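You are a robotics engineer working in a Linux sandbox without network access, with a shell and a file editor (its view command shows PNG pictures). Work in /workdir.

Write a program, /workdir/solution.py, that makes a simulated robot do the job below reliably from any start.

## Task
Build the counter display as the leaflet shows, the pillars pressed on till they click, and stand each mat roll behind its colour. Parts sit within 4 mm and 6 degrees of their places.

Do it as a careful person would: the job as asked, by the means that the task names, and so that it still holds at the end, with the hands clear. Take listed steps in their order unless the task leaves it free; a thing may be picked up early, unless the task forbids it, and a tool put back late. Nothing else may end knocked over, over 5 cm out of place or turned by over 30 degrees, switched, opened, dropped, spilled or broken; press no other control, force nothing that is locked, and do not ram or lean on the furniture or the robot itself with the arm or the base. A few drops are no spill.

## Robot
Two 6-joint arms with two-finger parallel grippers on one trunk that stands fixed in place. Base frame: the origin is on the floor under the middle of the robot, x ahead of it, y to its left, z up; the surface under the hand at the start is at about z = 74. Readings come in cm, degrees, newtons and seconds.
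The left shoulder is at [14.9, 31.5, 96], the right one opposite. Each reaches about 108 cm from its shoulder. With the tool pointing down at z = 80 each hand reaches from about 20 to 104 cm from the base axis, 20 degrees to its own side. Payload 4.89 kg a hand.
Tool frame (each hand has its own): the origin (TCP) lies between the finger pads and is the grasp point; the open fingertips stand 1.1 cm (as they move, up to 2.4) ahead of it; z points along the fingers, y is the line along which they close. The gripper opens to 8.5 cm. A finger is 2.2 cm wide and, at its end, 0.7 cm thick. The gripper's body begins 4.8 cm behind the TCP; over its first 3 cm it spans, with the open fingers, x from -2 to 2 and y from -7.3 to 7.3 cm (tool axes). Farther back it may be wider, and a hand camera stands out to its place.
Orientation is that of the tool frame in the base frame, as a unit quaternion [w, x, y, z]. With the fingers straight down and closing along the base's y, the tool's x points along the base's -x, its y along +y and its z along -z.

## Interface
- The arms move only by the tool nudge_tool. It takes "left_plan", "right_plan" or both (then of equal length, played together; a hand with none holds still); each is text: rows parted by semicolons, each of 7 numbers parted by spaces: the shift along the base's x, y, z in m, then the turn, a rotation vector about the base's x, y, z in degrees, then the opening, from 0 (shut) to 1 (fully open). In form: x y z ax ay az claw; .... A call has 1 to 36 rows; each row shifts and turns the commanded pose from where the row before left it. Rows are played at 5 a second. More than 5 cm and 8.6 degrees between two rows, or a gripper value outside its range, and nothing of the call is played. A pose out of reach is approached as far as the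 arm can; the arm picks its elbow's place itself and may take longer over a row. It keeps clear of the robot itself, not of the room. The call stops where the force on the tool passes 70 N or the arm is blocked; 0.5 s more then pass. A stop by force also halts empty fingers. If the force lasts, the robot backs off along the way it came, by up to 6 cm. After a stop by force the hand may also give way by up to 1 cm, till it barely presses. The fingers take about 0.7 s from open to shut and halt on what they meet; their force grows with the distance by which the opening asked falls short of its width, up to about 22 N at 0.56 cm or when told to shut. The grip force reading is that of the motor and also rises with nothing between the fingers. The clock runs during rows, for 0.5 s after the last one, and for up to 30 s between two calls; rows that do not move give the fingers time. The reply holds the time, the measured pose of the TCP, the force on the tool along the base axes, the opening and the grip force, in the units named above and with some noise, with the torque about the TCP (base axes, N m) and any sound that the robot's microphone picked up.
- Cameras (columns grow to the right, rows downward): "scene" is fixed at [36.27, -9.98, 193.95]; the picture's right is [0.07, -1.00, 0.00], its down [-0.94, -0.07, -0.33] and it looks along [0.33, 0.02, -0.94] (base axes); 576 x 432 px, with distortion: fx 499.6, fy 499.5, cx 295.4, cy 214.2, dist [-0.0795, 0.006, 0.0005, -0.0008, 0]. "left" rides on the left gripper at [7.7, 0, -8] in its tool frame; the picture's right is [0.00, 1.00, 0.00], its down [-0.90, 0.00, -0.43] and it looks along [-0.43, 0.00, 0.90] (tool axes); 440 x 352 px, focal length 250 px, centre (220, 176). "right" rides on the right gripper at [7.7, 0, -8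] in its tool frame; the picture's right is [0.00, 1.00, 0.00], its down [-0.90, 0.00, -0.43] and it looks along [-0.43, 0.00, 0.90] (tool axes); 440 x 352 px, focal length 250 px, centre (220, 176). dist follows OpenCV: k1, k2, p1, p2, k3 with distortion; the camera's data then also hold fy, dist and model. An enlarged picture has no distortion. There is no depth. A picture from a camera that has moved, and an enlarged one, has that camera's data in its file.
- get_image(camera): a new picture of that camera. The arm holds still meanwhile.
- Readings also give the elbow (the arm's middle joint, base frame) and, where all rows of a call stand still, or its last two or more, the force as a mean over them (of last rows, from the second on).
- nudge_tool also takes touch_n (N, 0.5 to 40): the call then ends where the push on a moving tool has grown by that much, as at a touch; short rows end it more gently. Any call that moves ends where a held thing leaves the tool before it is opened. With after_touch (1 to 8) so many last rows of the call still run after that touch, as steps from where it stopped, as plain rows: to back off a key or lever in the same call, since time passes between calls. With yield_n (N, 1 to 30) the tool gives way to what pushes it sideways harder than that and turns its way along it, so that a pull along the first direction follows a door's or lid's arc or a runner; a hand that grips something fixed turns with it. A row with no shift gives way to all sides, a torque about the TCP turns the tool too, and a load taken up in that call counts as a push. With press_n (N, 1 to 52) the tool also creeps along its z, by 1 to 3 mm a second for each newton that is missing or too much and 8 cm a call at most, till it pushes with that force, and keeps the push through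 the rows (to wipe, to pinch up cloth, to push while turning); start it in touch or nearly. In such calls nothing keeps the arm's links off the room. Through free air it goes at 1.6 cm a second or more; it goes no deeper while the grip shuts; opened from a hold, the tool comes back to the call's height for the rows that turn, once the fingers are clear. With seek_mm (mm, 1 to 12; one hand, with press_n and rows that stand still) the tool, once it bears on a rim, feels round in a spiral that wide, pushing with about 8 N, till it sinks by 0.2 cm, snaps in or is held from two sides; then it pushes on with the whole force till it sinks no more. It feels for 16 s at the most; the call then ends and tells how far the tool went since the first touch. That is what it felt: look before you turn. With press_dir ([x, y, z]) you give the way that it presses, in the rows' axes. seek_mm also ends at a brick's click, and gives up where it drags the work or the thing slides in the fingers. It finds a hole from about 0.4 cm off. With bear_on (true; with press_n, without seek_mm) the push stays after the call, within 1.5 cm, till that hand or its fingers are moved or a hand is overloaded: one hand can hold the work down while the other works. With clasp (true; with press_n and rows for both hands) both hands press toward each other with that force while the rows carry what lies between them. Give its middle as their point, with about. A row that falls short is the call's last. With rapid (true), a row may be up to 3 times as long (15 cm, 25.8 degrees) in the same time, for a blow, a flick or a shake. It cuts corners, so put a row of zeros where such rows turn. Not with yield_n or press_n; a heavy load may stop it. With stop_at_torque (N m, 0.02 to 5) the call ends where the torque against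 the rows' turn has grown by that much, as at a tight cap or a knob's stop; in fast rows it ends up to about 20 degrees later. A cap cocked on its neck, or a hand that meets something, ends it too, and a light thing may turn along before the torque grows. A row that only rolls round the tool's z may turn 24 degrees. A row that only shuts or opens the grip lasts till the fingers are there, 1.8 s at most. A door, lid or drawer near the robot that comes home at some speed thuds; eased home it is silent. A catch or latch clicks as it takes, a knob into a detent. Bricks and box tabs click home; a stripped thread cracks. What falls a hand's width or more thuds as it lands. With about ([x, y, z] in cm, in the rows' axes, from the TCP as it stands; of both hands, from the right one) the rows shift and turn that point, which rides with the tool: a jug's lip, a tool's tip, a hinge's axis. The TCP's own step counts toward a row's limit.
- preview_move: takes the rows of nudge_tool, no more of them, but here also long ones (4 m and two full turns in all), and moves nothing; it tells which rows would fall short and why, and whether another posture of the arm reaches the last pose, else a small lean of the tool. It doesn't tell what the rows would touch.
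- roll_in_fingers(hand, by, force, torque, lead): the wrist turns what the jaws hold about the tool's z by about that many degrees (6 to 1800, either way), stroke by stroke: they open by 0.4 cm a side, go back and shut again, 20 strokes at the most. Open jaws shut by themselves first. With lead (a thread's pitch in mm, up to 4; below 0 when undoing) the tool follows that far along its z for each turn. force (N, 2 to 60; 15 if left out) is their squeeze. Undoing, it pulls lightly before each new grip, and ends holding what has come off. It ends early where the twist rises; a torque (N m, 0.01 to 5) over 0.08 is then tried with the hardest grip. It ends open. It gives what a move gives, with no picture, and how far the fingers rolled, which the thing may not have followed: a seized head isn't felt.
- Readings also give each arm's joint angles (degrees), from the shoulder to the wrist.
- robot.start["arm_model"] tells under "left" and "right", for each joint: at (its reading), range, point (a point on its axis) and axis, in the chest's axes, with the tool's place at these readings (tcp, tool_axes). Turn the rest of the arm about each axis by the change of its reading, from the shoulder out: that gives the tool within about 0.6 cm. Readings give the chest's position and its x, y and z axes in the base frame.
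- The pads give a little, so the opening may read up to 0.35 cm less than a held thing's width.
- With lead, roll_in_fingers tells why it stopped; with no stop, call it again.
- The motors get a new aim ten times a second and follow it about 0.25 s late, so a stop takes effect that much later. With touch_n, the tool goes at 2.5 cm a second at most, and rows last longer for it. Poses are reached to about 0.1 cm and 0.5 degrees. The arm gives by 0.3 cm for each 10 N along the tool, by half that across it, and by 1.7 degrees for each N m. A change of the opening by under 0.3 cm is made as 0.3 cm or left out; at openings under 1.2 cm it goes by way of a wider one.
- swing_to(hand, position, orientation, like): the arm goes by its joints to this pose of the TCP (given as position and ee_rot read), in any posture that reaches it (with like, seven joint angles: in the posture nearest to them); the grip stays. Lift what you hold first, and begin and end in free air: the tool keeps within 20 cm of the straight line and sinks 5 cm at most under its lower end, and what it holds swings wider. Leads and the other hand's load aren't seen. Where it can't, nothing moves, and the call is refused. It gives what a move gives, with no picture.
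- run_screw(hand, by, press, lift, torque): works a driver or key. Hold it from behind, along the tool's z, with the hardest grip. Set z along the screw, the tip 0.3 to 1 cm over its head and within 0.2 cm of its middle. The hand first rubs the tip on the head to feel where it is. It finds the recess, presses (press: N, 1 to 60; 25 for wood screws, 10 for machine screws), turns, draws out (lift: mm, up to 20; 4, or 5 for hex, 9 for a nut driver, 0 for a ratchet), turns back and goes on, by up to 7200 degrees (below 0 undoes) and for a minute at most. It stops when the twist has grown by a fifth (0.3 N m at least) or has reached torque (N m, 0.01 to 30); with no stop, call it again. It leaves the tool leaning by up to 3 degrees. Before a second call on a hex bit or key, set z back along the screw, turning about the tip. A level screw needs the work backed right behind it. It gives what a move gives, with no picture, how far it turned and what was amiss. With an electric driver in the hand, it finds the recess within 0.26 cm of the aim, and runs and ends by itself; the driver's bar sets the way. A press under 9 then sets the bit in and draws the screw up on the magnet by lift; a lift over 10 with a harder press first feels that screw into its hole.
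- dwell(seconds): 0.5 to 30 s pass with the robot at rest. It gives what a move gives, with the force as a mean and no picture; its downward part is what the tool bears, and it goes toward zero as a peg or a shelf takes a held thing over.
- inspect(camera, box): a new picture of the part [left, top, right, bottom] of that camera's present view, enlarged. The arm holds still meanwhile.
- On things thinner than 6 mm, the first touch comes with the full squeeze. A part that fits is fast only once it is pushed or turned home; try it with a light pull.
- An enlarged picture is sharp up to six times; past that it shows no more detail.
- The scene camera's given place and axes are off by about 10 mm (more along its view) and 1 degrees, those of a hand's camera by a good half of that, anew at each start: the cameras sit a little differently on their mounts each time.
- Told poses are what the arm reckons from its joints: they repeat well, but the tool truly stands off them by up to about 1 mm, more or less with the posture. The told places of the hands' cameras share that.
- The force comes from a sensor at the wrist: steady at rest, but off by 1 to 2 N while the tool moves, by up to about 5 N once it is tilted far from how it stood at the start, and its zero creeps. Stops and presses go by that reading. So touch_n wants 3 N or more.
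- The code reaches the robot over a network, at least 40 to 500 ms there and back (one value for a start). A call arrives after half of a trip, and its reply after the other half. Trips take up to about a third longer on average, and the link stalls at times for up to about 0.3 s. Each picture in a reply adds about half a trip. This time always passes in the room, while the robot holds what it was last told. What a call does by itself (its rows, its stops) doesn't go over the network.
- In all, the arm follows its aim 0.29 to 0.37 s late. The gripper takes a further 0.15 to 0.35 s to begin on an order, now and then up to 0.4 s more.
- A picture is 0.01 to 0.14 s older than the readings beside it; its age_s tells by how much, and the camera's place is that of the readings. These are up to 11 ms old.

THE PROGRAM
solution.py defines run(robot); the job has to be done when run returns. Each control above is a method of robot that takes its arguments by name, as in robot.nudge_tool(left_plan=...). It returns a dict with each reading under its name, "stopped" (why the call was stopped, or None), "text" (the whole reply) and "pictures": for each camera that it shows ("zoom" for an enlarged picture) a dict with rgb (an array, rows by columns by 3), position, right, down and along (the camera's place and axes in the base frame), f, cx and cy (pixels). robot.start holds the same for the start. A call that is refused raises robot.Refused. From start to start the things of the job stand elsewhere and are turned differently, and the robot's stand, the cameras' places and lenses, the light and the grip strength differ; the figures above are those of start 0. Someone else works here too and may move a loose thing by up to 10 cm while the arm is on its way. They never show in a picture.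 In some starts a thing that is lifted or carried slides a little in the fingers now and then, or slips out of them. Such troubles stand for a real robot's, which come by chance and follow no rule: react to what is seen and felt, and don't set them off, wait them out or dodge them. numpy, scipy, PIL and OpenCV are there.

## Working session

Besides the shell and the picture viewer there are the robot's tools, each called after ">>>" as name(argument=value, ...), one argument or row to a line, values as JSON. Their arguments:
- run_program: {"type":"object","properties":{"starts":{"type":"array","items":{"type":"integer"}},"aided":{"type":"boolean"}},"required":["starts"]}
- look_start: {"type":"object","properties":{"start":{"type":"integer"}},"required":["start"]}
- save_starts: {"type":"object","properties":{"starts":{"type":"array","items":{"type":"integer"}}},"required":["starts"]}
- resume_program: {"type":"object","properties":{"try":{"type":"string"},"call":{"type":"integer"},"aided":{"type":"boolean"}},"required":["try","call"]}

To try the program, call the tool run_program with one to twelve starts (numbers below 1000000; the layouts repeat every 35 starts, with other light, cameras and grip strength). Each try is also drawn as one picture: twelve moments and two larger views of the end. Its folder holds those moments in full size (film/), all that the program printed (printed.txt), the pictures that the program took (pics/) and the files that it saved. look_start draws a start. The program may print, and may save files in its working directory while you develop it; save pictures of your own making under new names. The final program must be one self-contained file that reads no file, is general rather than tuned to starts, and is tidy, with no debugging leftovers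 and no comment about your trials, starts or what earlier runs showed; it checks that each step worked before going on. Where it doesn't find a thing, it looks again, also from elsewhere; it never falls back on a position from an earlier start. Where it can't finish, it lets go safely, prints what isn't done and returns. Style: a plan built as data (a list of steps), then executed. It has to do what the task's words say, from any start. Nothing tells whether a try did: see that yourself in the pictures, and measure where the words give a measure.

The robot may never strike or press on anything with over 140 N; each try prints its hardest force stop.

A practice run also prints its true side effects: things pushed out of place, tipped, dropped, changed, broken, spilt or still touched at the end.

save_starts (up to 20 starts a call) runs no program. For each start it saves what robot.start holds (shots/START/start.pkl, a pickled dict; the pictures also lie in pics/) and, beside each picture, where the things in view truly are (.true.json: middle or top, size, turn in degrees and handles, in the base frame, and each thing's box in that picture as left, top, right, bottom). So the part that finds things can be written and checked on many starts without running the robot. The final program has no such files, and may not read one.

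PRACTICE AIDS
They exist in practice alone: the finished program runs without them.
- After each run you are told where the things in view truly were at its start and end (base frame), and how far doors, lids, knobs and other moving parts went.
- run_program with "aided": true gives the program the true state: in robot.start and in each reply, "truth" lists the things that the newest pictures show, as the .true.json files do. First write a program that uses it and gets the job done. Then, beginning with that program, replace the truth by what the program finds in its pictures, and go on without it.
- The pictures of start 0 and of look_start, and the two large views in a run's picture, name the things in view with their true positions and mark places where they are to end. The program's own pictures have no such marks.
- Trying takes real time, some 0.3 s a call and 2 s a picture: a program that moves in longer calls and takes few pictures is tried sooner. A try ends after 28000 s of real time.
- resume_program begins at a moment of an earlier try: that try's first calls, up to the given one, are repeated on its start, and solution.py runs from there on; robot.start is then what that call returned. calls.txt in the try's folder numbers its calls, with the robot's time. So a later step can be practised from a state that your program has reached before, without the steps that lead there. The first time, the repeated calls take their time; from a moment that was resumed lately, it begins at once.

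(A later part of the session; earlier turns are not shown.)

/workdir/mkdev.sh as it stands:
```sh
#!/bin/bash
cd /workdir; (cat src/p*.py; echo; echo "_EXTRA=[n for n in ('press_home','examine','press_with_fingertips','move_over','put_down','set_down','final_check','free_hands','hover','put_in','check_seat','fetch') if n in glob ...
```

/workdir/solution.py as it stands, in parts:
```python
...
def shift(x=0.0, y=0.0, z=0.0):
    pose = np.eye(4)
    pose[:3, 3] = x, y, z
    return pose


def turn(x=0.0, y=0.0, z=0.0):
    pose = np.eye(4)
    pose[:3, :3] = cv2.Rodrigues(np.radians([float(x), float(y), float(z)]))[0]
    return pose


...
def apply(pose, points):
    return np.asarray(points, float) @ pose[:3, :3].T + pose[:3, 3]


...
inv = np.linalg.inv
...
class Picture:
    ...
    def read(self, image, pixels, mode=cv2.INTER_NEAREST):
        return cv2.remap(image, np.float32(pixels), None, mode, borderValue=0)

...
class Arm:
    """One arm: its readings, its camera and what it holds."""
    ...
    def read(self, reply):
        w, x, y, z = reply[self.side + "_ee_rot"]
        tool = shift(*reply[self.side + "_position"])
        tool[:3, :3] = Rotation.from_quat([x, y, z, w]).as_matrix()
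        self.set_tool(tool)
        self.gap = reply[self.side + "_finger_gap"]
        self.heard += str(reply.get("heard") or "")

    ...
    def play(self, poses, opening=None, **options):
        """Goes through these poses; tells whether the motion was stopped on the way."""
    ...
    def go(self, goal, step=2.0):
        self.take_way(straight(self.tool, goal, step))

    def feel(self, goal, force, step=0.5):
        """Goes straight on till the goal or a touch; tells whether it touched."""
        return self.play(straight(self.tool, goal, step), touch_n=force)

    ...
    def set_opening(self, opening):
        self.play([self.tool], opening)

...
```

```bash
cd /workdir && ./mkdev.sh; ls runs/025_start8 runs/025_start8/film; grep -h -B3 -A1 "held thing left" runs/*/log.txt | grep -E "PICK|left the tool" | cut -c1-250; grep -l "held thing left" runs/*/log.txt; grep -c . /dev/null; grep -l "slipped" runs/*/log.txt
```

```text
runs/025_start8:
calls.txt
dev.pkl
film
film.png
log.txt
pics
printed.txt
solution.py

runs/025_start8/film:
00_0s.png
01_36s.png
02_64s.png
03_127s.png
04_162s.png
05_208s.png
06_264s.png
07_330s.png
08_415s.png
09_543s.png
10_688s.png
11_861s.png
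 260.0 #121   . r None stopped in row 6 (right hand): the held thing left the tool; the commanded pose is now the measured one heard thud p [71.5, -29.6, 113.79] F [0.4, 0.2, 0.5] gap 0.0
 135.3 #48    PICK pillar right grip 3 tilt 0 at [ 74.71 -26.56  74.  ] cost 0.0
 151.7 #56      . r None stopped in row 5 (right hand): the held thing left the tool; the commanded pose is now the measured one   p [85.78, -18.88, 84.35] F [0.3, -0.2, -0.3] gap 0.0
 528.9 #228   PICK card left grip 50 tilt 55 at [103.05 37.46 75.60] cost 9.8
 548.9 #235    . l None stopped in row 1 (left hand): the held thing left the tool; the commanded pose is now the measured one   p [103.17, 38.38, 89.39] F [-0.5, -1.9, -1.1] gap 0.39
 669.8 #268   PICK card left grip 46 tilt 20 at [91.24 23.48 75.60] cost 0.2
 690.1 #276    . l None stopped in row 4 (left hand): the held thing left the tool; the commanded pose is now the measured one   p [91.09, 23.19, 93.21] F [0.7, -1.0, 0.7] gap 0.0
 483.4 #218   PICK card left grip 46 tilt 20 at [94.39 25.13 75.60] cost 0.1
 509.8 #228     . l None stopped in row 7 (left hand): the held thing left the tool; the commanded pose is now the measured one   p [86.51, 11.14, 102.72] F [-1.0, -1.1, 0.9] gap 0.0
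 373.9 #129   PICK deck right grip 22 tilt 15 at [94.94 -28.91 74] cost 0.3
 387.3 #136     . r None stopped in row 12 (right hand): the held thing left the tool; the commanded pose is now the measured one heard thud p [90.33, -18.54, 90.35] F [0.4, -1.0, 0.0] gap 0.0
 357.3 #126   PICK deck right grip 25 tilt -30 at [86.56 -20.89 74] cost 0.3
 369.7 #133     . r None stopped in row 9 (right hand): the held thing left the tool; the commanded pose is now the measured one heard thud p [91.43, -8.16, 89.41] F [-0.5, -0.8, -0.1] gap 0.0
 483.6 #218   PICK card left grip 46 tilt 20 at [97.97 34.73 75.60] cost 0.2
 499.0 #225    . l None stopped in row 4 (left hand): the held thing left the tool; the commanded pose is now the measured one   p [97.9, 34.96, 93.26] F [2.8, 0.7, -0.8] gap 0.0
runs/009_start6/log.txt
runs/013_start6/log.txt
runs/024_start9/log.txt
runs/025_start7/log.txt
runs/025_start8/log.txt
runs/027_start11/log.txt
runs/031_start20/log.txt
runs/031_start22/log.txt
0
runs/013_start6/log.txt
runs/025_start7/log.txt
runs/025_start8/log.txt
runs/027_start11/log.txt
runs/031_start20/log.txt
runs/031_start22/log.txt
```

View /workdir/start0/pics/000_scene.png

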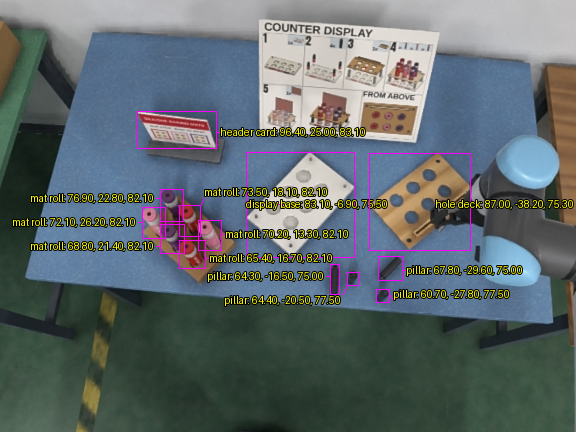

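View /workdir/runs/025_start8/film.png

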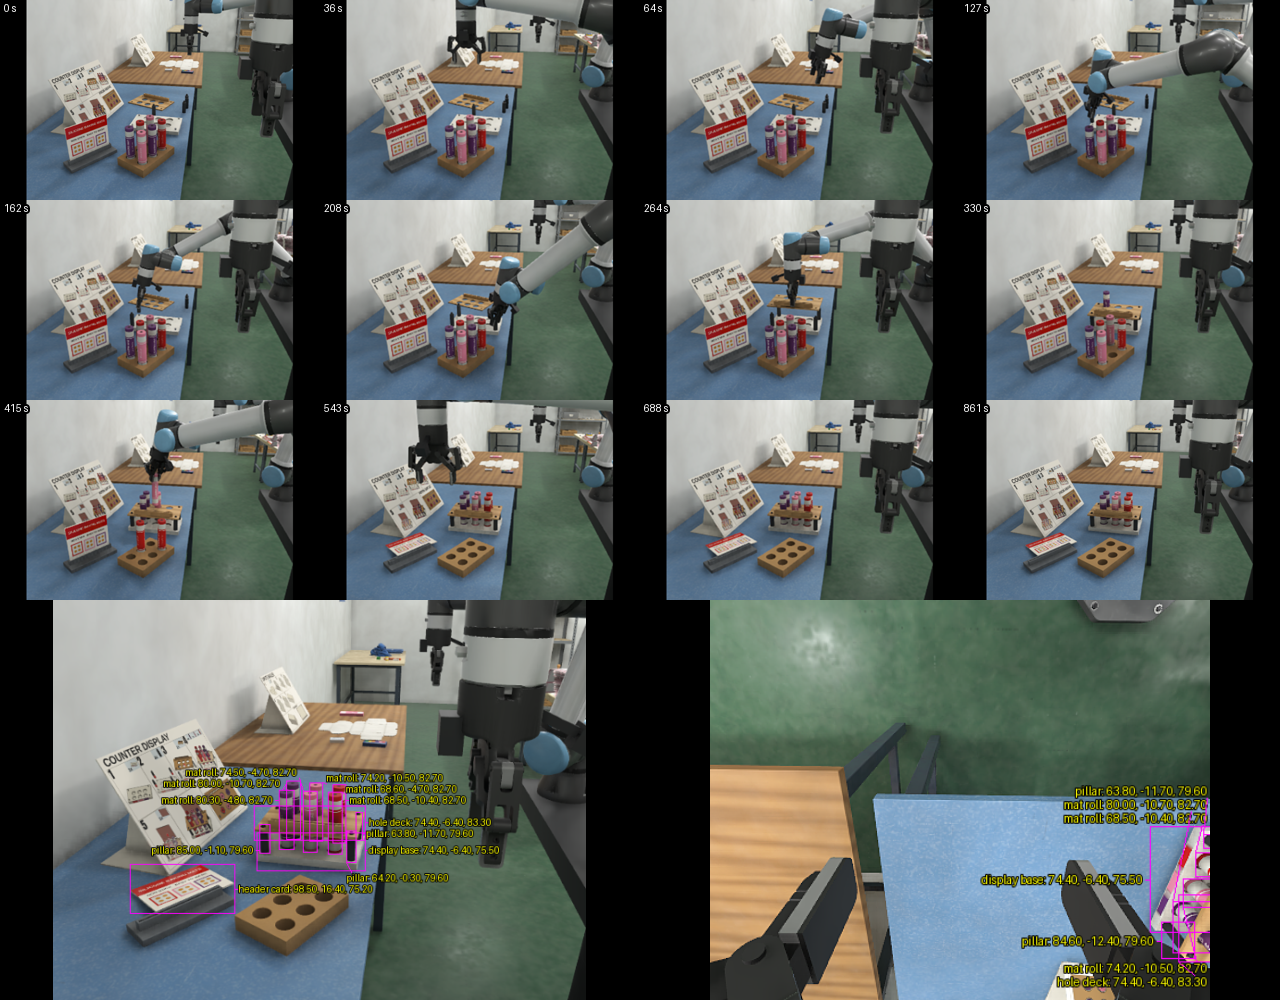

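```bash
cd /workdir && grep -A30 "PICK card" runs/025_start8/log.txt | cut -c1-250 | head -24; grep -n -A6 "PICK card" runs/024_start9/log.txt | cut -c1-250 | head -12; sed -n '218,232p' runs/025_start8/calls.txt | cut -c1-250
```

```text
 483.4 #218   PICK card left grip 46 tilt 20 at [94.39 25.13 75.60] cost 0.1
 493.7 #221    settle card True pic 52 moved [.15 .09 0] sup 0.77 err [.04 .01 0] yaw 0.2 tilt 0.0/0
 498.0 #223    . l 5 None   p [94.39, 25.01, 89.62] F [-0.7, -1.2, 1.1] gap 5.98
 509.8 #228     . l None stopped in row 7 (left hand): the held thing left the tool; the commanded pose is now the measured one   p [86.51, 11.14, 102.72] F [-1.0, -1.1, 0.9] gap 0.0
 509.8 #228     !! travel Trouble the card has slipped out of the fingers
 509.8 #228 free_hands -> 
 549.4 #242  LOCATE False base* 0.55 pill* 0.39 pill* 0.40 pill* 0.56 pill* 0.59 deck* 0.93 purp* 0.68 purp* 0.70 pink* 0.68 pink* 0.71 red * 0.69 red * 0.69 leaf 0.85 roll 0.96
 591.2 #256  LOCATE False base* 0.71 pill* 0.46 pill* 0.50 pill* 0.56 pill* 0.63 deck* 0.95 purp* 0.70 purp* 0.72 pink* 0.72 pink* 0.73 red * 0.72 red * 0.67 leaf 0.78 roll 0.97
 591.2 #256 STEP the header card in its slot
 591.2 #256   !! fetch Trouble no card is to be seen
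 591.2 #256 free_hands -> 
 636.1 #270  LOCATE False base* 0.56 pill* 0.44 pill* 0.41 pill* 0.51 pill* 0.49 deck* 0.94 purp* 0.69 purp* 0.70 pink* 0.71 pink* 0.72 red * 0.68 red * 0.67 leaf 0.86 roll 0.95
 677.2 #284  LOCATE False base* 0.71 pill* 0.45 pill* 0.50 pill* 0.56 pill* 0.55 deck* 0.95 purp* 0.71 purp* 0.74 pink* 0.74 pink* 0.73 red * 0.72 red * 0.66 leaf 0.79 roll 0.97
 677.2 #284 STEP the header card in its slot
 677.2 #284   !! fetch Trouble no card is to be seen
 677.2 #284 free_hands -> 
 722.0 #298  LOCATE False base* 0.59 pill* 0.37 pill* 0.51 pill* 0.51 pill* 0.55 deck* 0.94 purp* 0.68 purp* 0.70 pink* 0.72 pink* 0.73 red * 0.69 red * 0.69 leaf 0.84 roll 0.95
 763.7 #312  LOCATE False base* 0.74 pill* 0.43 pill* 0.57 pill* 0.53 pill* 0.59 deck* 0.94 purp* 0.72 purp* 0.73 pink* 0.74 pink* 0.71 red * 0.73 red * 0.68 leaf 0.78 roll 0.96
 763.7 #312 STEP the header card in its slot
 763.7 #312   !! fetch Trouble no card is to be seen
 763.7 #312 free_hands -> 
 808.4 #326  LOCATE False base* 0.52 pill* 0.39 pill* 0.49 pill* 0.58 pill* 0.67 deck* 0.95 purp* 0.65 purp* 0.68 pink* 0.70 pink* 0.72 red * 0.67 red * 0.67 leaf 0.84 roll 0.95
 849.8 #340  LOCATE False base* 0.72 pill* 0.45 pill* 0.54 pill* 0.61 pill* 0.60 deck* 0.95 purp* 0.71 purp* 0.71 pink* 0.75 pink* 0.71 red * 0.72 red * 0.66 leaf 0.78 roll 0.97
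 849.8 #340 STEP the header card in its slot
95: 528.9 #228   PICK card left grip 50 tilt 55 at [103.05 37.46 75.60] cost 9.8
96- 541.1 #231    settle card True pic 52 moved [.12 .16 0] sup 0.83 err [.07 .12 0] yaw -0.2 tilt 0.0/0
97- 545.7 #233    . l 5 None   p [103.15, 38.3, 89.42] F [0.1, -1.4, -1.3] gap 6.03
98- 548.9 #235    . l None stopped in row 1 (left hand): the held thing left the tool; the commanded pose is now the measured one   p [103.17, 38.38, 89.39] F [-0.5, -1.9, -1.1] gap 0.39
99- 567.9 #241   sight True pic 53 inhand [-.07 .01 .04] [-.07 .08 .01] sup 0.71 carrier [.05 .12] -0.04 sup 0.91 err [.07 -.04 -.01] yaw -0.2 tilt 0.4/0 | err [.15 .01 0] yaw -0.2
100- 572.6 #244   sight True pic 55 inhand [-.01 -.01 .05] [.01 .17 -.02] sup 0.64 carrier [-.02 -.01] -0.10 sup 0.92 err [.15 .01 -.02] yaw -0.3 tilt 0.1/0 | err [.14 -.01 0] yaw -0.3
101- 579.5 #246   . l 6    p [90.54, 20.96, 96.4] F [-0.3, 0.2, -0.5] gap 0.39
218 483.5 s inspect
219 488.7 s nudge_tool
220 493.7 s nudge_tool
221 493.7 s inspect
222 495.1 s nudge_tool
223 498.0 s nudge_tool
224 499.1 s nudge_tool
225 500.7 s nudge_tool
226 502.2 s nudge_tool
227 507.2 s nudge_tool
228 509.8 s nudge_tool
229 515.2 s nudge_tool
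230 518.8 s nudge_tool
231 518.9 s get_image
232 523.0 s nudge_tool
```

>>> run_program(
  starts=[46,50,59,55,35,36,37,38,39,40,41,42],
  aided=true,
)

```text
start 46: the program ran to its end; ended at 645 s after 271 calls; force stops 0; side effects: none; picture: runs/032_start46/film.png
truly, at the start (base frame, cm): display base middle [86.7, -0.5, 75.5], turned 1.0 degrees; mat roll middle [82.2, 23.8, 82.1], turned 61.0 degrees; mat roll middle [76.6, 17.8, 82.1], turned 111.0 degrees; header card middle [102.0, 29.6, 83.1], turned -103.0 degrees; mat roll middle [76.3, 29.4, 82.1], turned -89.0 degrees; mat roll middle [82.4, 18.0, 82.1], turned 161.0 degrees; hole deck middle [94.9, -28.9, 75.3], turned 108.0 degrees; mat roll middle [82.1, 29.6, 82.1], turned -39.0 degrees; mat roll middle [76.4, 23.6, 82.1], turned 11.0 degrees; pillar middle [78.4, -15.6, 75.0], turned -178.0 degrees; pillar middle [78.5, -20.9, 77.5], turned -81.0 degrees; pillar middle [75.3, -29.5, 77.5], turned -82.0 degrees; pillar middle [76.7, -35.0, 75.0], turned -158.0 degrees
truly, at the end (base frame, cm): display base middle [86.7, -0.5, 75.5], turned 1.0 degrees; mat roll middle [80.8, 1.0, 82.7], turned 17.0 degrees; mat roll middle [80.9, -4.9, 82.7], turned 97.0 degrees; header card middle [86.7, 5.2, 90.1], turned -179.0 degrees; mat roll middle [86.8, -4.8, 82.7], turned -119.0 degrees; mat roll middle [86.6, 1.0, 82.7], turned 71.0 degrees; hole deck middle [86.7, -0.6, 83.3], turned 1.0 degrees; mat roll middle [92.4, 1.2, 82.7], turned 51.0 degrees; mat roll middle [92.5, -4.7, 82.7], turned -18.0 degrees; pillar middle [76.2, 5.1, 79.6], turned 165.0 degrees; pillar middle [97.0, 5.3, 79.6], turned -64.0 degrees; pillar middle [97.1, -6.1, 79.6], turned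 -66.0 degrees; pillar middle [76.4, -6.3, 79.6], turned -163.0 degrees
The display is built.

start 50: the program ran to its end; ended at 601 s after 253 calls; force stops 0; side effects: none; picture: runs/032_start50/film.png
truly, at the start (base frame, cm): display base middle [82.6, -10.2, 75.5], turned -14.0 degrees; mat roll middle [81.5, 17.3, 82.1], turned 94.0 degrees; mat roll middle [80.0, 9.2, 82.1], turned 144.0 degrees; header card middle [98.2, 23.8, 83.1], turned -102.0 degrees; mat roll middle [73.5, 18.8, 82.1], turned -56.0 degrees; mat roll middle [84.8, 12.5, 82.1], turned -166.0 degrees; hole deck middle [88.9, -43.9, 75.3], turned 7.0 degrees; mat roll middle [78.2, 22.1, 82.1], turned -6.0 degrees; mat roll middle [76.7, 14.0, 82.1], turned 44.0 degrees; pillar middle [77.9, -26.4, 75.0], turned 29.0 degrees; pillar middle [68.0, -24.9, 77.5], turned -100.0 degrees; pillar middle [68.5, -38.0, 77.5], turned -72.0 degrees; pillar middle [84.6, -30.9, 77.5], turned -71.0 degrees
truly, at the end (base frame, cm): display base middle [82.7, -10.2, 75.5], turned -13.0 degrees; mat roll middle [77.5, -7.2, 82.7], turned 51.0 degrees; mat roll middle [76.0, -12.9, 82.7], turned 131.0 degrees; header card middle [84.1, -4.6, 90.1], turned -14.0 degrees; mat roll middle [81.7, -14.2, 82.7], turned -70.0 degrees; mat roll middle [83.2, -8.6, 82.7], turned -134.0 degrees; hole deck middle [82.7, -10.2, 83.3], turned -14.0 degrees; mat roll middle [88.7, -9.9, 82.7], turned 40.0 degrees; mat roll middle [87.3, -15.6, 82.7], turned 61.0 degrees; pillar middle [71.3, -13.3, 79.6], turned -165.0 degrees; pillar middle [91.5, -18.1, 79.6], turned -98.0 degrees; pillar middle [73.9, -2.2, 79.6], turned -41.0 degrees; pillar middle [94.1, -7.0, 79.6],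 turned -55.0 degrees
The display is built.

start 59: the program ran to its end; ended at 648 s after 256 calls; force stops 0; side effects: none; picture: runs/032_start59/film.png
truly, at the start (base frame, cm): display base middle [80.2, 0.3, 75.5], turned -104.0 degrees; mat roll middle [83.0, 28.3, 82.1], turned 60.0 degrees; mat roll middle [77.1, 22.5, 82.1], turned 110.0 degrees; header card middle [96.4, 27.1, 83.1], turned -104.0 degrees; mat roll middle [77.2, 34.1, 82.1], turned -90.0 degrees; mat roll middle [82.9, 22.5, 82.1], turned 160.0 degrees; hole deck middle [87.3, -36.5, 75.3], turned 82.0 degrees; mat roll middle [83.0, 34.1, 82.1], turned -40.0 degrees; mat roll middle [77.2, 28.3, 82.1], turned 10.0 degrees; pillar middle [75.2, -16.6, 75.0], turned 12.0 degrees; pillar middle [75.0, -28.2, 77.5], turned -108.0 degrees; pillar middle [66.8, -13.7, 77.5], turned -109.0 degrees; pillar middle [63.6, -33.3, 75.0], turned 24.0 degrees
truly, at the end (base frame, cm): display base middle [80.1, 0.3, 75.5], turned -104.0 degrees; mat roll middle [77.5, 7.0, 82.7], turned 1.0 degrees; mat roll middle [83.0, 5.4, 82.7], turned 8.0 degrees; header card middle [85.6, -1.1, 90.1], turned 76.0 degrees; mat roll middle [81.7, -0.1, 82.7], turned -104.0 degrees; mat roll middle [76.1, 1.2, 82.7], turned 54.0 degrees; hole deck middle [80.1, 0.3, 83.3], turned -104.0 degrees; mat roll middle [80.3, -5.7, 82.7], turned 66.0 degrees; mat roll middle [74.5, -4.3, 82.7], turned -19.0 degrees; pillar middle [72.0, -8.4, 79.6], turned -164.0 degrees; pillar middle [77.1, 11.8, 79.6], turned -80.0 degrees; pillar middle [88.2, 9.0, 79.6], turned -105.0 degrees; pillar middle [83.1, -11.2, 79.6], turned -166.0 degrees
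The display is built.

start 55: the program ran to its end; ended at 640 s after 264 calls; force stops 0; side effects: none; picture: runs/032_start55/film.png
truly, at the start (base frame, cm): display base middle [81.2, 11.0, 75.5], turned -107.0 degrees; mat roll middle [79.9, 40.3, 82.1], turned 75.0 degrees; mat roll middle [75.8, 33.2, 82.1], turned 125.0 degrees; header card middle [92.5, 39.7, 83.1], turned -89.0 degrees; mat roll middle [72.8, 44.4, 82.1], turned -75.0 degrees; mat roll middle [81.4, 34.7, 82.1], turned 175.0 degrees; hole deck middle [86.6, -21.0, 75.3], turned -79.0 degrees; mat roll middle [78.4, 45.9, 82.1], turned -25.0 degrees; mat roll middle [74.3, 38.8, 82.1], turned 25.0 degrees; pillar middle [66.2, 3.7, 75.0], turned -83.0 degrees; pillar middle [67.2, -9.7, 77.5], turned -53.0 degrees; pillar middle [66.5, -15.7, 75.0], turned 117.0 degrees; pillar middle [63.6, -25.4, 75.0], turned -10.0 degrees; roll holder middle [77.1, 39.6, 75.6], turned -75.0 degrees
truly, at the end (base frame, cm): display base middle [81.1, 11.0, 75.5], turned -108.0 degrees; mat roll middle [78.7, 17.9, 82.7], turned -3.0 degrees; mat roll middle [84.4, 16.2, 82.7], turned 4.0 degrees; header card middle [86.4, 9.3, 90.1], turned -108.0 degrees; mat roll middle [82.6, 10.6, 82.7], turned -108.0 degrees; mat roll middle [77.0, 12.4, 82.7], turned 52.0 degrees; hole deck middle [81.0, 11.1, 83.3], turned -108.0 degrees; mat roll middle [80.8, 5.1, 82.7], turned 73.0 degrees; mat roll middle [75.2, 6.9, 82.7], turned -13.0 degrees; pillar middle [83.4, -0.6, 79.6], turned 162.0 degrees; pillar middle [89.6, 19.2, 79.6], turned -26.0 degrees; pillar middle [72.5, 2.8, 79.6], turned -151.0 degrees; pillar middle [78.8, 22.7, 79.6], turned -152.0 degrees
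The display is built.

start 35: the program ran to its end; ended at 653 s after 279 calls; force stops 0; side effects: none; picture: runs/032_start35/film.png
truly, at the start (base frame, cm): display base middle [83.1, -6.9, 75.5], turned 144.0 degrees; mat roll middle [73.5, 18.1, 82.1], turned 25.0 degrees; mat roll middle [65.4, 16.7, 82.1], turned 75.0 degrees; header card middle [96.4, 25.0, 83.1], turned -93.0 degrees; mat roll middle [72.1, 26.2, 82.1], turned -125.0 degrees; mat roll middle [70.2, 13.3, 82.1], turned 125.0 degrees; hole deck middle [87.0, -38.2, 75.3], turned 133.0 degrees; mat roll middle [76.9, 22.8, 82.1], turned -75.0 degrees; mat roll middle [68.8, 21.4, 82.1], turned -25.0 degrees; pillar middle [64.3, -16.5, 75.0], turned 0.0 degrees; pillar middle [64.4, -20.5, 77.5], turned -96.0 degrees; pillar middle [67.8, -29.6, 75.0], turned 140.0 degrees; pillar middle [60.7, -27.8, 77.5], turned -93.0 degrees; roll holder middle [71.1, 19.8, 75.6], turned -125.0 degrees
truly, at the end (base frame, cm): display base middle [83.0, -6.9, 75.5], turned 144.0 degrees; mat roll middle [86.8, -11.7, 82.7], turned -58.0 degrees; mat roll middle [90.1, -6.8, 82.7], turned 68.0 degrees; header card middle [79.6, -11.5, 90.1], turned -37.0 degrees; mat roll middle [82.2, -8.2, 82.7], turned -42.0 degrees; mat roll middle [85.5, -3.5, 82.7], turned 115.0 degrees; hole deck middle [83.0, -6.9, 83.3], turned 143.0 degrees; mat roll middle [80.8, 0.0, 82.7], turned -93.0 degrees; mat roll middle [77.4, -4.8, 82.7], turned -47.0 degrees; pillar middle [78.0, 3.9, 79.6], turned -156.0 degrees; pillar middle [88.0, -17.6, 79.6], turned -103.0 degrees; pillar middle [71.3, -5.3, 79.6], turned -155.0 degrees; pillar middle [94.8, -8.4, 79.6], turned -82.0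 degrees
pillar 3 on its stud: the pillar is not where it was
The display is built.

start 36: the program ran to its end; ended at 630 s after 259 calls; force stops 0; side effects: none; picture: runs/032_start36/film.png
truly, at the start (base frame, cm): display base middle [85.3, -6.6, 75.5], turned -83.0 degrees; mat roll middle [86.0, 19.9, 82.1], turned 76.0 degrees; mat roll middle [82.1, 12.7, 82.1], turned 126.0 degrees; header card middle [102.0, 22.4, 83.1], turned -93.0 degrees; mat roll middle [78.8, 23.9, 82.1], turned -74.0 degrees; mat roll middle [87.6, 14.3, 82.1], turned 176.0 degrees; hole deck middle [88.1, -35.9, 75.3], turned 19.0 degrees; mat roll middle [84.4, 25.5, 82.1], turned -24.0 degrees; mat roll middle [80.5, 18.3, 82.1], turned 26.0 degrees; pillar middle [68.6, -20.8, 75.0], turned -139.0 degrees; pillar middle [66.2, -28.1, 77.5], turned -81.0 degrees; pillar middle [70.2, -30.1, 77.5], turned -71.0 degrees; pillar middle [68.9, -40.1, 77.5], turned -72.0 degrees
truly, at the end (base frame, cm): display base middle [85.3, -6.6, 75.5], turned -83.0 degrees; mat roll middle [80.5, -1.3, 82.7], turned 38.0 degrees; mat roll middle [86.2, -0.6, 82.7], turned 103.0 degrees; header card middle [91.0, -6.0, 90.1], turned -83.0 degrees; mat roll middle [87.0, -6.5, 82.7], turned -83.0 degrees; mat roll middle [81.1, -7.1, 82.7], turned -162.0 degrees; hole deck middle [85.3, -6.6, 83.3], turned -83.0 degrees; mat roll middle [87.5, -12.2, 82.7], turned 73.0 degrees; mat roll middle [81.9, -12.8, 82.7], turned 18.0 degrees; pillar middle [80.9, -17.7, 79.6], turned 142.0 degrees; pillar middle [89.7, 4.4, 79.6], turned -60.0 degrees; pillar middle [92.2, -16.3, 79.6], turned -64.0 degrees; pillar middle [78.4, 3.0, 79.6], turned -35.0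 degrees
The display is built.

start 37: the program ran to its end; ended at 621 s after 255 calls; force stops 0; side effects: none; picture: runs/032_start37/film.png
truly, at the start (base frame, cm): display base middle [79.9, -3.4, 75.5], turned 177.0 degrees; mat roll middle [86.6, 26.5, 82.1], turned 70.0 degrees; mat roll middle [81.8, 19.8, 82.1], turned 120.0 degrees; header card middle [104.3, 24.0, 83.1], turned -92.0 degrees; mat roll middle [79.9, 31.2, 82.1], turned -80.0 degrees; mat roll middle [87.5, 20.8, 82.1], turned 170.0 degrees; hole deck middle [91.8, -26.8, 75.3], turned 91.0 degrees; mat roll middle [85.6, 32.2, 82.1], turned -30.0 degrees; mat roll middle [80.8, 25.5, 82.1], turned 20.0 degrees; pillar middle [71.2, -17.7, 75.0], turned 129.0 degrees; pillar middle [76.4, -29.7, 77.5], turned -123.0 degrees; pillar middle [79.4, -34.6, 77.5], turned -92.0 degrees; pillar middle [66.7, -25.1, 77.5], turned -90.0 degrees; roll holder middle [83.7, 26.0, 75.6], turned -80.0 degrees
truly, at the end (base frame, cm): display base middle [79.9, -3.4, 75.5], turned 177.0 degrees; mat roll middle [85.8, 0.6, 82.7], turned -38.0 degrees; mat roll middle [85.6, -5.2, 82.7], turned 42.0 degrees; header card middle [79.7, -9.1, 90.1], turned -2.0 degrees; mat roll middle [80.0, 0.8, 82.7], turned -98.0 degrees; mat roll middle [79.7, -4.9, 82.7], turned 152.0 degrees; hole deck middle [79.9, -3.4, 83.3], turned 178.0 degrees; mat roll middle [74.2, 1.2, 82.7], turned -78.0 degrees; mat roll middle [74.0, -4.8, 82.7], turned -13.0 degrees; pillar middle [69.3, -8.6, 79.6], turned -167.0 degrees; pillar middle [90.0, -9.6, 79.6], turned -111.0 degrees; pillar middle [69.8, 2.7, 79.6], turned -65.0 degrees; pillar middle [90.6, 1.8, 79.6], turned -63.0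 degrees
The display is built.

start 38: the program ran to its end; ended at 586 s after 268 calls; force stops 0; side effects: none; picture: runs/032_start38/film.png
truly, at the start (base frame, cm): display base middle [82.8, -5.4, 75.5], turned 42.0 degrees; mat roll middle [75.5, 25.1, 82.1], turned 42.0 degrees; mat roll middle [68.2, 21.3, 82.1], turned 92.0 degrees; header card middle [99.6, 22.1, 83.1], turned -114.0 degrees; mat roll middle [71.7, 32.4, 82.1], turned -108.0 degrees; mat roll middle [73.7, 19.6, 82.1], turned 142.0 degrees; hole deck middle [83.9, -34.5, 75.3], turned -36.0 degrees; mat roll middle [77.2, 30.6, 82.1], turned -58.0 degrees; mat roll middle [70.0, 26.8, 82.1], turned -8.0 degrees; pillar middle [64.0, -10.4, 77.5], turned -86.0 degrees; pillar middle [63.5, -19.8, 77.5], turned -69.0 degrees; pillar middle [66.0, -29.1, 77.5], turned -64.0 degrees; pillar middle [67.0, -35.0, 77.5], turned -80.0 degrees
truly, at the end (base frame, cm): display base middle [82.8, -5.4, 75.5], turned 42.0 degrees; mat roll middle [77.5, -8.1, 82.7], turned 40.0 degrees; mat roll middle [81.3, -12.4, 82.7], turned 75.0 degrees; header card middle [78.9, -1.2, 90.1], turned -138.0 degrees; mat roll middle [81.8, -4.1, 82.7], turned -110.0 degrees; mat roll middle [85.6, -8.4, 82.7], turned 145.0 degrees; hole deck middle [82.8, -5.4, 83.3], turned 42.0 degrees; mat roll middle [86.1, -0.3, 82.7], turned -17.0 degrees; mat roll middle [89.9, -4.6, 82.7], turned -25.0 degrees; pillar middle [94.4, -2.7, 79.6], turned -74.0 degrees; pillar middle [71.3, -8.1, 79.6], turned -72.0 degrees; pillar middle [86.8, 5.8, 79.6], turned -38.0 degrees; pillar middle [78.9, -16.5, 79.6], turned -69.0 degrees
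The display is built.

start 39: the program ran to its end; ended at 700 s after 293 calls; force stops 0; side effects: none; picture: runs/032_start39/film.png
truly, at the start (base frame, cm): display base middle [81.2, -7.6, 75.5], turned 172.0 degrees; mat roll middle [78.9, 14.4, 82.1], turned 51.0 degrees; mat roll middle [72.2, 9.6, 82.1], turned 101.0 degrees; header card middle [96.1, 23.0, 83.1], turned -79.0 degrees; mat roll middle [74.1, 21.0, 82.1], turned -99.0 degrees; mat roll middle [77.9, 8.7, 82.1], turned 151.0 degrees; hole deck middle [83.1, -33.5, 75.3], turned 152.0 degrees; mat roll middle [79.8, 20.1, 82.1], turned -49.0 degrees; mat roll middle [73.2, 15.3, 82.1], turned 1.0 degrees; pillar middle [64.6, -22.0, 75.0], turned 55.0 degrees; pillar middle [66.0, -29.6, 77.5], turned -113.0 degrees; pillar middle [61.8, -29.6, 77.5], turned -99.0 degrees; pillar middle [62.1, -44.0, 77.5], turned -89.0 degrees
truly, at the end (base frame, cm): display base middle [81.2, -7.6, 75.5], turned 172.0 degrees; mat roll middle [87.6, -4.3, 82.7], turned 133.0 degrees; mat roll middle [86.7, -10.0, 82.7], turned 77.0 degrees; header card middle [80.4, -13.5, 90.1], turned -8.0 degrees; mat roll middle [81.9, -3.4, 82.7], turned -93.0 degrees; mat roll middle [81.0, -9.1, 82.7], turned 142.0 degrees; hole deck middle [81.2, -7.6, 83.3], turned 172.0 degrees; mat roll middle [75.9, -2.5, 82.7], turned -102.0 degrees; mat roll middle [75.1, -8.4, 82.7], turned -7.0 degrees; pillar middle [70.1, -11.8, 79.6], turned -174.0 degrees; pillar middle [90.7, -14.7, 79.6], turned -106.0 degrees; pillar middle [71.7, -0.5, 79.6], turned -78.0 degrees; pillar middle [92.3, -3.4, 79.6], turned -52.0 degrees
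the front purple roll: the display is not where it was
The display is built.

start 40: the program ran to its end; ended at 701 s after 280 calls; force stops 0; side effects: none; picture: runs/032_start40/film.png
truly, at the start (base frame, cm): display base middle [82.7, 4.9, 75.5], turned 132.0 degrees; mat roll middle [81.0, 37.3, 82.1], turned 71.0 degrees; mat roll middle [76.4, 30.6, 82.1], turned 121.0 degrees; header card middle [99.1, 34.1, 83.1], turned -110.0 degrees; mat roll middle [74.3, 42.0, 82.1], turned -79.0 degrees; mat roll middle [82.1, 31.6, 82.1], turned 171.0 degrees; hole deck middle [79.1, -31.3, 75.3], turned -82.0 degrees; mat roll middle [80.0, 43.0, 82.1], turned -29.0 degrees; mat roll middle [75.3, 36.3, 82.1], turned 21.0 degrees; pillar middle [63.4, -3.7, 75.0], turned -150.0 degrees; pillar middle [68.3, -14.4, 77.5], turned -74.0 degrees; pillar middle [64.2, -22.7, 75.0], turned -171.0 degrees; pillar middle [61.9, -16.4, 77.5], turned -110.0 degrees; roll holder middle [78.2, 36.8, 75.6], turned -79.0 degrees; card holder middle [99.1, 34.1, 75.7], turned -110.0 degrees
truly, at the end (base frame, cm): display base middle [82.5, 4.9, 75.5], turned 132.0 degrees; mat roll middle [85.1, -0.5, 82.7], turned -172.0 degrees; mat roll middle [89.5, 3.5, 82.7], turned 42.0 degrees; header card middle [78.1, 0.9, 90.1], turned 132.0 degrees; mat roll middle [81.3, 3.8, 82.7], turned -52.0 degrees; mat roll middle [85.6, 7.7, 82.7], turned 153.0 degrees; hole deck middle [82.5, 4.9, 83.3], turned 132.0 degrees; mat roll middle [81.6, 12.0, 82.7], turned -62.0 degrees; mat roll middle [77.4, 8.1, 82.7], turned 18.0 degrees; pillar middle [85.3, -6.7, 79.6], turned 162.0 degrees; pillar middle [93.8, 1.0, 79.6], turned -62.0 degrees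; pillar middle [71.3, 8.7, 79.6], turned 162.0 degrees; pillar middle [79.7, 16.4, 79.6], turned -98.0 degrees
The display is built.

start 41: the program ran to its end; ended at 611 s after 255 calls; force stops 0; side effects: none; picture: runs/032_start41/film.png
truly, at the start (base frame, cm): display base middle [77.9, -10.8, 75.5], turned -168.0 degrees; mat roll middle [78.0, 11.0, 82.1], turned 35.0 degrees; mat roll middle [70.3, 8.2, 82.1], turned 85.0 degrees; header card middle [93.6, 23.4, 83.1], turned -101.0 degrees; mat roll middle [75.1, 18.7, 82.1], turned -115.0 degrees; mat roll middle [75.6, 5.8, 82.1], turned 135.0 degrees; hole deck middle [81.7, -45.1, 75.3], turned -74.0 degrees; mat roll middle [80.4, 16.3, 82.1], turned -65.0 degrees; mat roll middle [72.7, 13.4, 82.1], turned -15.0 degrees; pillar middle [62.5, -26.0, 77.5], turned -106.0 degrees; pillar middle [79.1, -25.0, 77.5], turned -78.0 degrees; pillar middle [74.7, -26.6, 77.5], turned -94.0 degrees; pillar middle [62.2, -32.1, 77.5], turned -124.0 degrees; roll holder middle [75.4, 12.2, 75.6], turned -115.0 degrees
truly, at the end (base frame, cm): display base middle [77.9, -10.8, 75.5], turned -168.0 degrees; mat roll middle [82.7, -5.5, 82.7], turned -13.0 degrees; mat roll middle [83.8, -11.1, 82.7], turned 82.0 degrees; header card middle [79.0, -16.3, 90.1], turned -169.0 degrees; mat roll middle [77.1, -6.6, 82.7], turned -133.0 degrees; mat roll middle [78.3, -12.3, 82.7], turned 117.0 degrees; hole deck middle [77.9, -10.7, 83.3], turned -169.0 degrees; mat roll middle [71.3, -7.6, 82.7], turned -83.0 degrees; mat roll middle [72.5, -13.4, 82.7], turned -33.0 degrees; pillar middle [66.6, -7.3, 79.6], turned -95.0 degrees; pillar middle [68.8, -18.4, 79.6],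 turned -67.0 degrees; pillar middle [89.2, -14.3, 79.6], turned -83.0 degrees; pillar middle [86.9, -3.1, 79.6], turned -97.0 degrees
The display is built.

start 42: the program ran to its end; ended at 651 s after 252 calls; force stops 0; side effects: none; picture: runs/032_start42/film.png
truly, at the start (base frame, cm): display base middle [84.8, -2.2, 75.5], turned -9.0 degrees; mat roll middle [76.2, 25.1, 82.1], turned 55.0 degrees; mat roll middle [69.9, 19.9, 82.1], turned 105.0 degrees; header card middle [91.3, 23.5, 83.1], turned -123.0 degrees; mat roll middle [71.0, 31.4, 82.1], turned -95.0 degrees; mat roll middle [75.7, 19.4, 82.1], turned 155.0 degrees; hole deck middle [87.3, -34.3, 75.3], turned -81.0 degrees; mat roll middle [76.7, 30.9, 82.1], turned -45.0 degrees; mat roll middle [70.4, 25.6, 82.1], turned 5.0 degrees; pillar middle [71.9, -14.8, 77.5], turned -72.0 degrees; pillar middle [71.2, -24.9, 75.0], turned 103.0 degrees; pillar middle [66.7, -29.6, 77.5], turned -90.0 degrees; pillar middle [72.4, -32.6, 77.5], turned -102.0 degrees; roll holder middle [73.3, 25.4, 75.6], turned -95.0 degrees; card holder middle [91.3, 23.5, 75.7], turned -123.0 degrees
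truly, at the end (base frame, cm): display base middle [84.7, -2.2, 75.5], turned -9.0 degrees; mat roll middle [78.2, -5.3, 82.7], turned 31.0 degrees; mat roll middle [79.1, 0.3, 82.7], turned 66.0 degrees; header card middle [85.6, 3.5, 90.1], turned 171.0 degrees; mat roll middle [83.9, -6.3, 82.7], turned -119.0 degrees; mat roll middle [84.8, -0.5, 82.7], turned -34.0 degrees; hole deck middle [84.6, -2.1, 83.3], turned -9.0 degrees; mat roll middle [90.6, -1.4, 82.7], turned 51.0 degrees; mat roll middle [89.6, -7.1, 82.7], turned -19.0 degrees; pillar middle [75.3, 5.0, 79.6], turned -66.0 degrees; pillar middle [73.5, -6.2, 79.6], turned -160.0 degrees; pillar middle [95.8, 1.8, 79.6], turned -69.0 degrees; pillar middle [94.0, -9.5, 79.6], turned -96.0 degrees
The display is built.
```

```bash
cd /workdir; python3 sm.py 032; grep -h "CHECK" runs/032_*/log.txt | grep -v "tilt 0.0/[01]$" | cut -c1-200; for s in 39 40; do grep -A22 "STEP the header" runs/032_start$s/log.txt | cut -c1-200 | grep -v sight; done
```

```text
start35 P1:R15 P2:R15 P3:x0(! the pillar is not where it was) P3:R55(seek) P4:R45 do:R-0 fr:R20 br:R20 fp:L20 bp:L20 fp:L20 bp:R20 hc:L40 652.8s  | pill0.13/0x4 deck0.00/0x1 roll0.14/0x6 card0.05/0x1 
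start36 P1:R15 P2:R15 P3:R15 P4:L45(seek) do:R-15 bp:L30 bp:L20 fp:L20 br:L20 fp:L20 fr:L20 hc:L55 629.4s  | pill0.10/0x4 deck0.00/0x1 roll0.15/0x6 card0.10/0x1 
start37 P1:L15 P2:R15 P3:R15 P4:R45 do:R-0 br:L20 fr:L20 bp:L20 fp:L20 bp:L20 fp:L20 hc:L55 621.2s  | pill0.15/0x4 deck0.00/0x1 roll0.16/0x6 card0.10/0x1 
start38 P1:R15 P2:L15 P3:R15 P4:R15 do:R0 fp:R20 fp:R20 fr:R20 bp:L20 bp:L20 br:L20 hc:L55 586.4s  | pill0.11/0x4 deck0.00/0x1 roll0.13/0x6 card0.09/0x1 
start39 P1:R15 P2:R15 P3:R15 P4:R45 do:R-0 br:R20 fr:L20 bp:L20 fp:L20 bp:R20 fp:L20(! the display is not where it was) fp:x0 hc:L40 699.4s  | pill0.05/0x4 deck0.00/0x1 roll0.19/0x6 card0.26/2x1 
start40 P1:L15(seek) P2:R15 P3:L45 P4:L45 do:R-0 fr:L20 br:L20 fp:L20 bp:L20 fp:L20 bp:L20 hc:L55 701.2s  | pill0.13/0x4 deck0.00/0x1 roll0.14/0x6 card0.25/2x1 
start41 P1:L15 P2:R15 P3:L15 P4:R15 do:R-0 br:R20 bp:R20 fr:L20 bp:R20 fp:L20 fp:L20 hc:L-40 611.4s  | pill0.18/0x4 deck0.10/0x1 roll0.30/0x6 card0.11/0x1 
start42 P1:R30 P2:R15 P3:R15 P4:R45 do:R15 fp:R20 bp:L20 fp:L20 bp:L20 fr:L20 br:L20 hc:L20 651.1s  | pill0.10/0x4 deck0.14/0x1 roll0.23/0x6 card0.07/0x1 
start46 P1:L30 P2:R30 P3:L45 P4:R45 do:R15 fp:R20 bp:L20 fp:L20 bp:L20 fr:R20 br:L20 hc:L55 645.0s  | pill0.14/0x4 deck0.10/0x1 roll0.12/0x6 card0.10/0x1 
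start50 P1:R15 P2:R15 P3:R15 P4:R65 do:R0 fp:R20 bp:L30 fp:R20 bp:L20 fr:L20 br:L20 hc:L55 600.8s  | pill0.13/0x4 deck0.00/0x1 roll0.16/0x6 card0.13/0x1 
start55 P1:L15 P2:R45 P3:L45 P4:R45 do:R-30 bp:L20 bp:L20 br:L20 fp:L20 fp:L20 fr:L20 hc:L-20 639.9s  | pill0.16/0x4 deck0.14/0x1 roll0.22/0x6 card0.14/0x1 
start59 P1:L15 P2:R15 P3:R45(slid1.1/36) P4:R65 do:R-0 bp:L20 bp:L20 br:L20 fp:L20 fp:L20 fr:L20 hc:L-55 648.3s  | pill0.07/0x4 deck0.00/0x1 roll0.15/0x6 card0.04/0x1 
 555.7 #233   CHECK pic 56 lean [.22 3.47] sup 0.58 carrier 0.95 err [-.01 -.28 0] yaw -0.5 tilt 0.0/3
 522.5 #246   CHECK pic 62 lean [-1.13 1.19] sup 0.59 carrier 0.76 err [.26 -.21 0] yaw 0.3 tilt 0.0/2
 501.4 #219   CHECK pic 53 off [.11 -.16 -.04] [-.35 -1.08 0] sup 0.83 carrier 0.72 err [.23 -.19 -.05] tilt 1.1/0
 644.3 #277   CHECK pic 72 lean [-.07 -1.08] sup 0.44 carrier 0.72 err [.10 .37 0] yaw -0.3 tilt 0.0/2
 627.2 #252   CHECK pic 64 lean [1.85 1.16] sup 0.57 carrier 0.86 err [-.22 -.20 0] yaw 0.4 tilt 0.0/2
 636.8 #258   CHECK pic 66 lean [-1.44 -1.84] sup 0.59 carrier 0.86 err [.16 .04 0] yaw 0.3 tilt 0.0/2
 646.3 #264   CHECK pic 68 lean [-.51 -.62] sup 0.60 carrier 0.75 err [.20 .04 0] yaw 0.3 tilt 0.0/2
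 559.7 #236 STEP the header card in its slot
 571.7 #238   PICK card left grip 24 tilt 40 at [96.09 22.93 75.60] cost 0.2
 578.4 #240    settle card True pic 61 moved [-.29 .09 0] sup 0.63 err [-.30 .02 0] yaw -2.9 tilt 0.0/0
 582.9 #242    . l 5 None   p [95.78, 23.6, 89.57] F [0.8, -0.2, 1.3] gap 6.04
 610.9 #252   . l 6    p [79.82, -13.12, 96.66] F [-1.1, 2.1, 2.0] gap 0.4
 617.1 #259   CHECK pic 66 lean [.31 1.28] sup 0.86 carrier 0.92 err [.10 .02 0] yaw -0.3 tilt 0.0/0
 626.3 #265   CHECK pic 68 lean [.27 1.07] sup 0.85 carrier 0.93 err [.13 .05 0] yaw -0.3 tilt 0.0/0
 635.4 #271   CHECK pic 70 lean [.25 1.04] sup 0.85 carrier 0.94 err [.13 .07 0] yaw -0.3 tilt 0.0/0
 644.3 #277   CHECK pic 72 lean [-.07 -1.08] sup 0.44 carrier 0.72 err [.10 .37 0] yaw -0.3 tilt 0.0/2
 691.9 #292  LOCATE True base* 0.65 pill* 0.55 pill* 0.17 pill* 0.49 pill* 0.64 deck* 0.92 red * 0.70 red * 0.67 pink* 0.72 pink* 0.74 purp* 0.66 purp* 0.66 card* 0.37 [-.08 .32 0] leaf 0.83 roll 0.96
 691.9 #292 free_hands -> 
 699.4 #293 FINAL card 0.26/2 deck 0.00/0 pill 0.05/0 pill 0.05/0 pill 0.05/0 pill 0.05/0 roll 0.02/0 roll 0.09/0 roll 0.09/0 roll 0.12/0 roll 0.14/0 roll 0.19/0
 699.4 #293 END real 752s cpu 123s pics 80
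 565.0 #227 STEP the header card in its slot
 570.6 #228   PICK card left grip 25 tilt 55 at [98.96 33.99 75.60] cost 0.3
 577.4 #230    settle card True pic 57 moved [-.02 .19 0] sup 0.83 err [-.17 .09 0] yaw -0.5 tilt 0.0/0
 582.3 #232    . l 5 None   p [98.63, 33.51, 89.48] F [-0.9, -0.8, -0.3] gap 6.0
 616.6 #245   . l 6    p [77.78, 1.53, 96.33] F [-0.8, -1.5, 1.4] gap 0.41
 627.2 #252   CHECK pic 64 lean [1.85 1.16] sup 0.57 carrier 0.86 err [-.22 -.20 0] yaw 0.4 tilt 0.0/2
 636.8 #258   CHECK pic 66 lean [-1.44 -1.84] sup 0.59 carrier 0.86 err [.16 .04 0] yaw 0.3 tilt 0.0/2
 646.3 #264   CHECK pic 68 lean [-.51 -.62] sup 0.60 carrier 0.75 err [.20 .04 0] yaw 0.3 tilt 0.0/2
 693.4 #279  LOCATE True base* 0.69 pill* 0.42 pill* 0.39 pill* 0.43 pill* 0.57 deck* 0.88 red * 0.67 red * 0.50 pink* 0.68 pink* 0.49 purp* 0.67 purp* 0.67 card* 0.63 leaf 0.63 roll 0.94
 693.4 #279 free_hands -> 
 701.2 #280 FINAL card 0.25/2 deck 0.00/0 pill 0.10/0 pill 0.11/0 pill 0.12/0 pill 0.13/0 roll 0.02/0 roll 0.03/0 roll 0.05/0 roll 0.09/0 roll 0.10/0 roll 0.14/0
 701.2 #280 END real 758s cpu 119s pics 76
```

```bash
cd /workdir && sed -n '243,253p' runs/032_start40/calls.txt | cut -c1-200; cat > e6.py <<'E'

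def run(robot):
    for s in ('left','right'):
        robot.start.setdefault('pictures',{})[s]=robot.get_image(camera=s)['pictures'][s]
    arm=Arm(robot,'left'); home=arm.tool.copy(); y=home[:3,1]*(1,1,0); y/=np.linalg.norm(y)
    def state():
        t=robot.get_image(camera='left')['truth']; c=[x for x in t if x['name']=='header card'][0]; d=[x for x in t if x['name']=='hole deck'][0]
        e=apply(inv(shift(*d['centre'])@turn(z=d['yaw'])),c['centre'])
        return f"{e[1]-5.7:+.2f}/{c['tilt']}"
    def direct(): arm.set_opening(6)
    def eased(): arm.play([arm.tool]*3,0.8); arm.set_opening(6)
    def narrow(): arm.play([arm.tool]*3,0.55); arm.set_opening(6)
    def wide(): arm.play([arm.tool]*3,1.3); arm.set_opening(6)
    print('held',state(),y)
    for m in (direct,eased,narrow,wide):
        out=[]
        for off in (0,-.1,-.2,-.3,.1,.2,.3):
            arm.go(shift(*off*y)@home); arm.set_opening(0); arm.feel(shift(z=-.1)@arm.tool,4)
            m(); arm.play([arm.tool]*3); out.append(f'{off}:'+state())
        print(m.__name__,*out)
E
cat src/p*.py e6.py > solution.py
```

```text
243 611.8 s inspect
244 614.2 s nudge_tool
245 616.6 s nudge_tool
246 616.9 s inspect
247 617.2 s inspect
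248 623.0 s nudge_tool
249 625.3 s nudge_tool
250 627.2 s nudge_tool
251 627.4 s inspect
252 627.7 s inspect
253 630.5 s nudge_tool
```

>>> resume_program(
  try="032_start40",
  call=247,
  aided=true,
)

```text
start 40: the program ran to its end; ended at 879 s after 192 calls; force stops 0; side effects: none; picture: runs/033_start40/film.png
truly, at the start (base frame, cm): display base middle [82.7, 4.9, 75.5], turned 132.0 degrees; mat roll middle [81.0, 37.3, 82.1], turned 71.0 degrees; mat roll middle [76.4, 30.6, 82.1], turned 121.0 degrees; header card middle [99.1, 34.1, 83.1], turned -110.0 degrees; mat roll middle [74.3, 42.0, 82.1], turned -79.0 degrees; mat roll middle [82.1, 31.6, 82.1], turned 171.0 degrees; hole deck middle [79.1, -31.3, 75.3], turned -82.0 degrees; mat roll middle [80.0, 43.0, 82.1], turned -29.0 degrees; mat roll middle [75.3, 36.3, 82.1], turned 21.0 degrees; pillar middle [63.4, -3.7, 75.0], turned -150.0 degrees; pillar middle [68.3, -14.4, 77.5], turned -74.0 degrees; pillar middle [64.2, -22.7, 75.0], turned -171.0 degrees; pillar middle [61.9, -16.4, 77.5], turned -110.0 degrees; roll holder middle [78.2, 36.8, 75.6], turned -79.0 degrees; card holder middle [99.1, 34.1, 75.7], turned -110.0 degrees
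truly, at the end (base frame, cm): display base middle [82.5, 4.9, 75.5], turned 132.0 degrees; mat roll middle [85.1, -0.5, 82.7], turned -172.0 degrees; mat roll middle [89.4, 3.5, 82.7], turned 42.0 degrees; header card middle [78.3, 1.2, 90.1], turned 132.0 degrees; mat roll middle [81.3, 3.8, 82.7], turned -51.0 degrees; mat roll middle [85.5, 7.7, 82.7], turned 153.0 degrees; hole deck middle [82.5, 4.9, 83.3], turned 132.0 degrees; mat roll middle [81.6, 12.1, 82.7], turned -62.0 degrees; mat roll middle [77.4, 8.1, 82.7], turned 18.0 degrees; pillar middle [85.3, -6.7, 79.6], turned 162.0 degrees; pillar middle [71.3, 8.7, 79.6], turned 162.0 degrees; pillar middle [79.7, 16.4, 79.6], turned -98.0 degrees; leaflet middle [110.0, -0.3, 87.3], turned -91.0 degrees; roll holder middle [78.2, 36.8, 75.6], turned -79.0 degrees; card holder middle [99.0, 34.1, 75.7], turned -110.0 degrees
held +0.03/0 [0.73821663 0.67456372 0.        ]
direct 0:+0.04/0 -0.1:-0.32/3 -0.2:+0.04/0 -0.3:-0.03/0 0.1:+0.39/3 0.2:-0.03/0 0.3:-0.03/0
eased 0:+0.04/0 -0.1:+0.04/0 -0.2:-0.03/0 -0.3:-0.03/0 0.1:-0.03/0 0.2:-0.10/0 0.3:+0.25/2
narrow 0:+0.04/0 -0.1:+0.04/0 -0.2:+0.04/0 -0.3:-0.03/0 0.1:+0.04/0 0.2:-0.03/0 0.3:+0.25/2
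wide 0:-0.03/0 -0.1:+0.04/0 -0.2:-0.03/0 -0.3:-0.31/3 0.1:-0.03/0 0.2:+0.04/0 0.3:-0.10/0
```

```bash
cd /workdir && python3 - <<'E'
s=open('e6.py').read()
s=s[:s.index("    for m in (direct")]+'''    def rel(g,n):
        def f(): arm.play([arm.tool]*n,g); G.append(arm.gap); arm.set_opening(6)
        return f
    for name,m in (('.55',rel(.55,3)),('.55 long',rel(.55,8)),('.8',rel(.8,3)),('.7 long',rel(.7,8))):
        out=[];G=[]
        for off in (0,-.1,-.2,.1,.2,.25)*2:
            arm.go(shift(*off*y)@home); arm.set_opening(0); arm.feel(shift(z=-.1)@arm.tool,4)
            m(); arm.play([arm.tool]*3); out.append(f'{off}:'+state()[-1])
        print(name,*out,G)
'''
open('e6.py','w').write(s)
E
cat src/p*.py e6.py > solution.py
```

```text
(no output)
```

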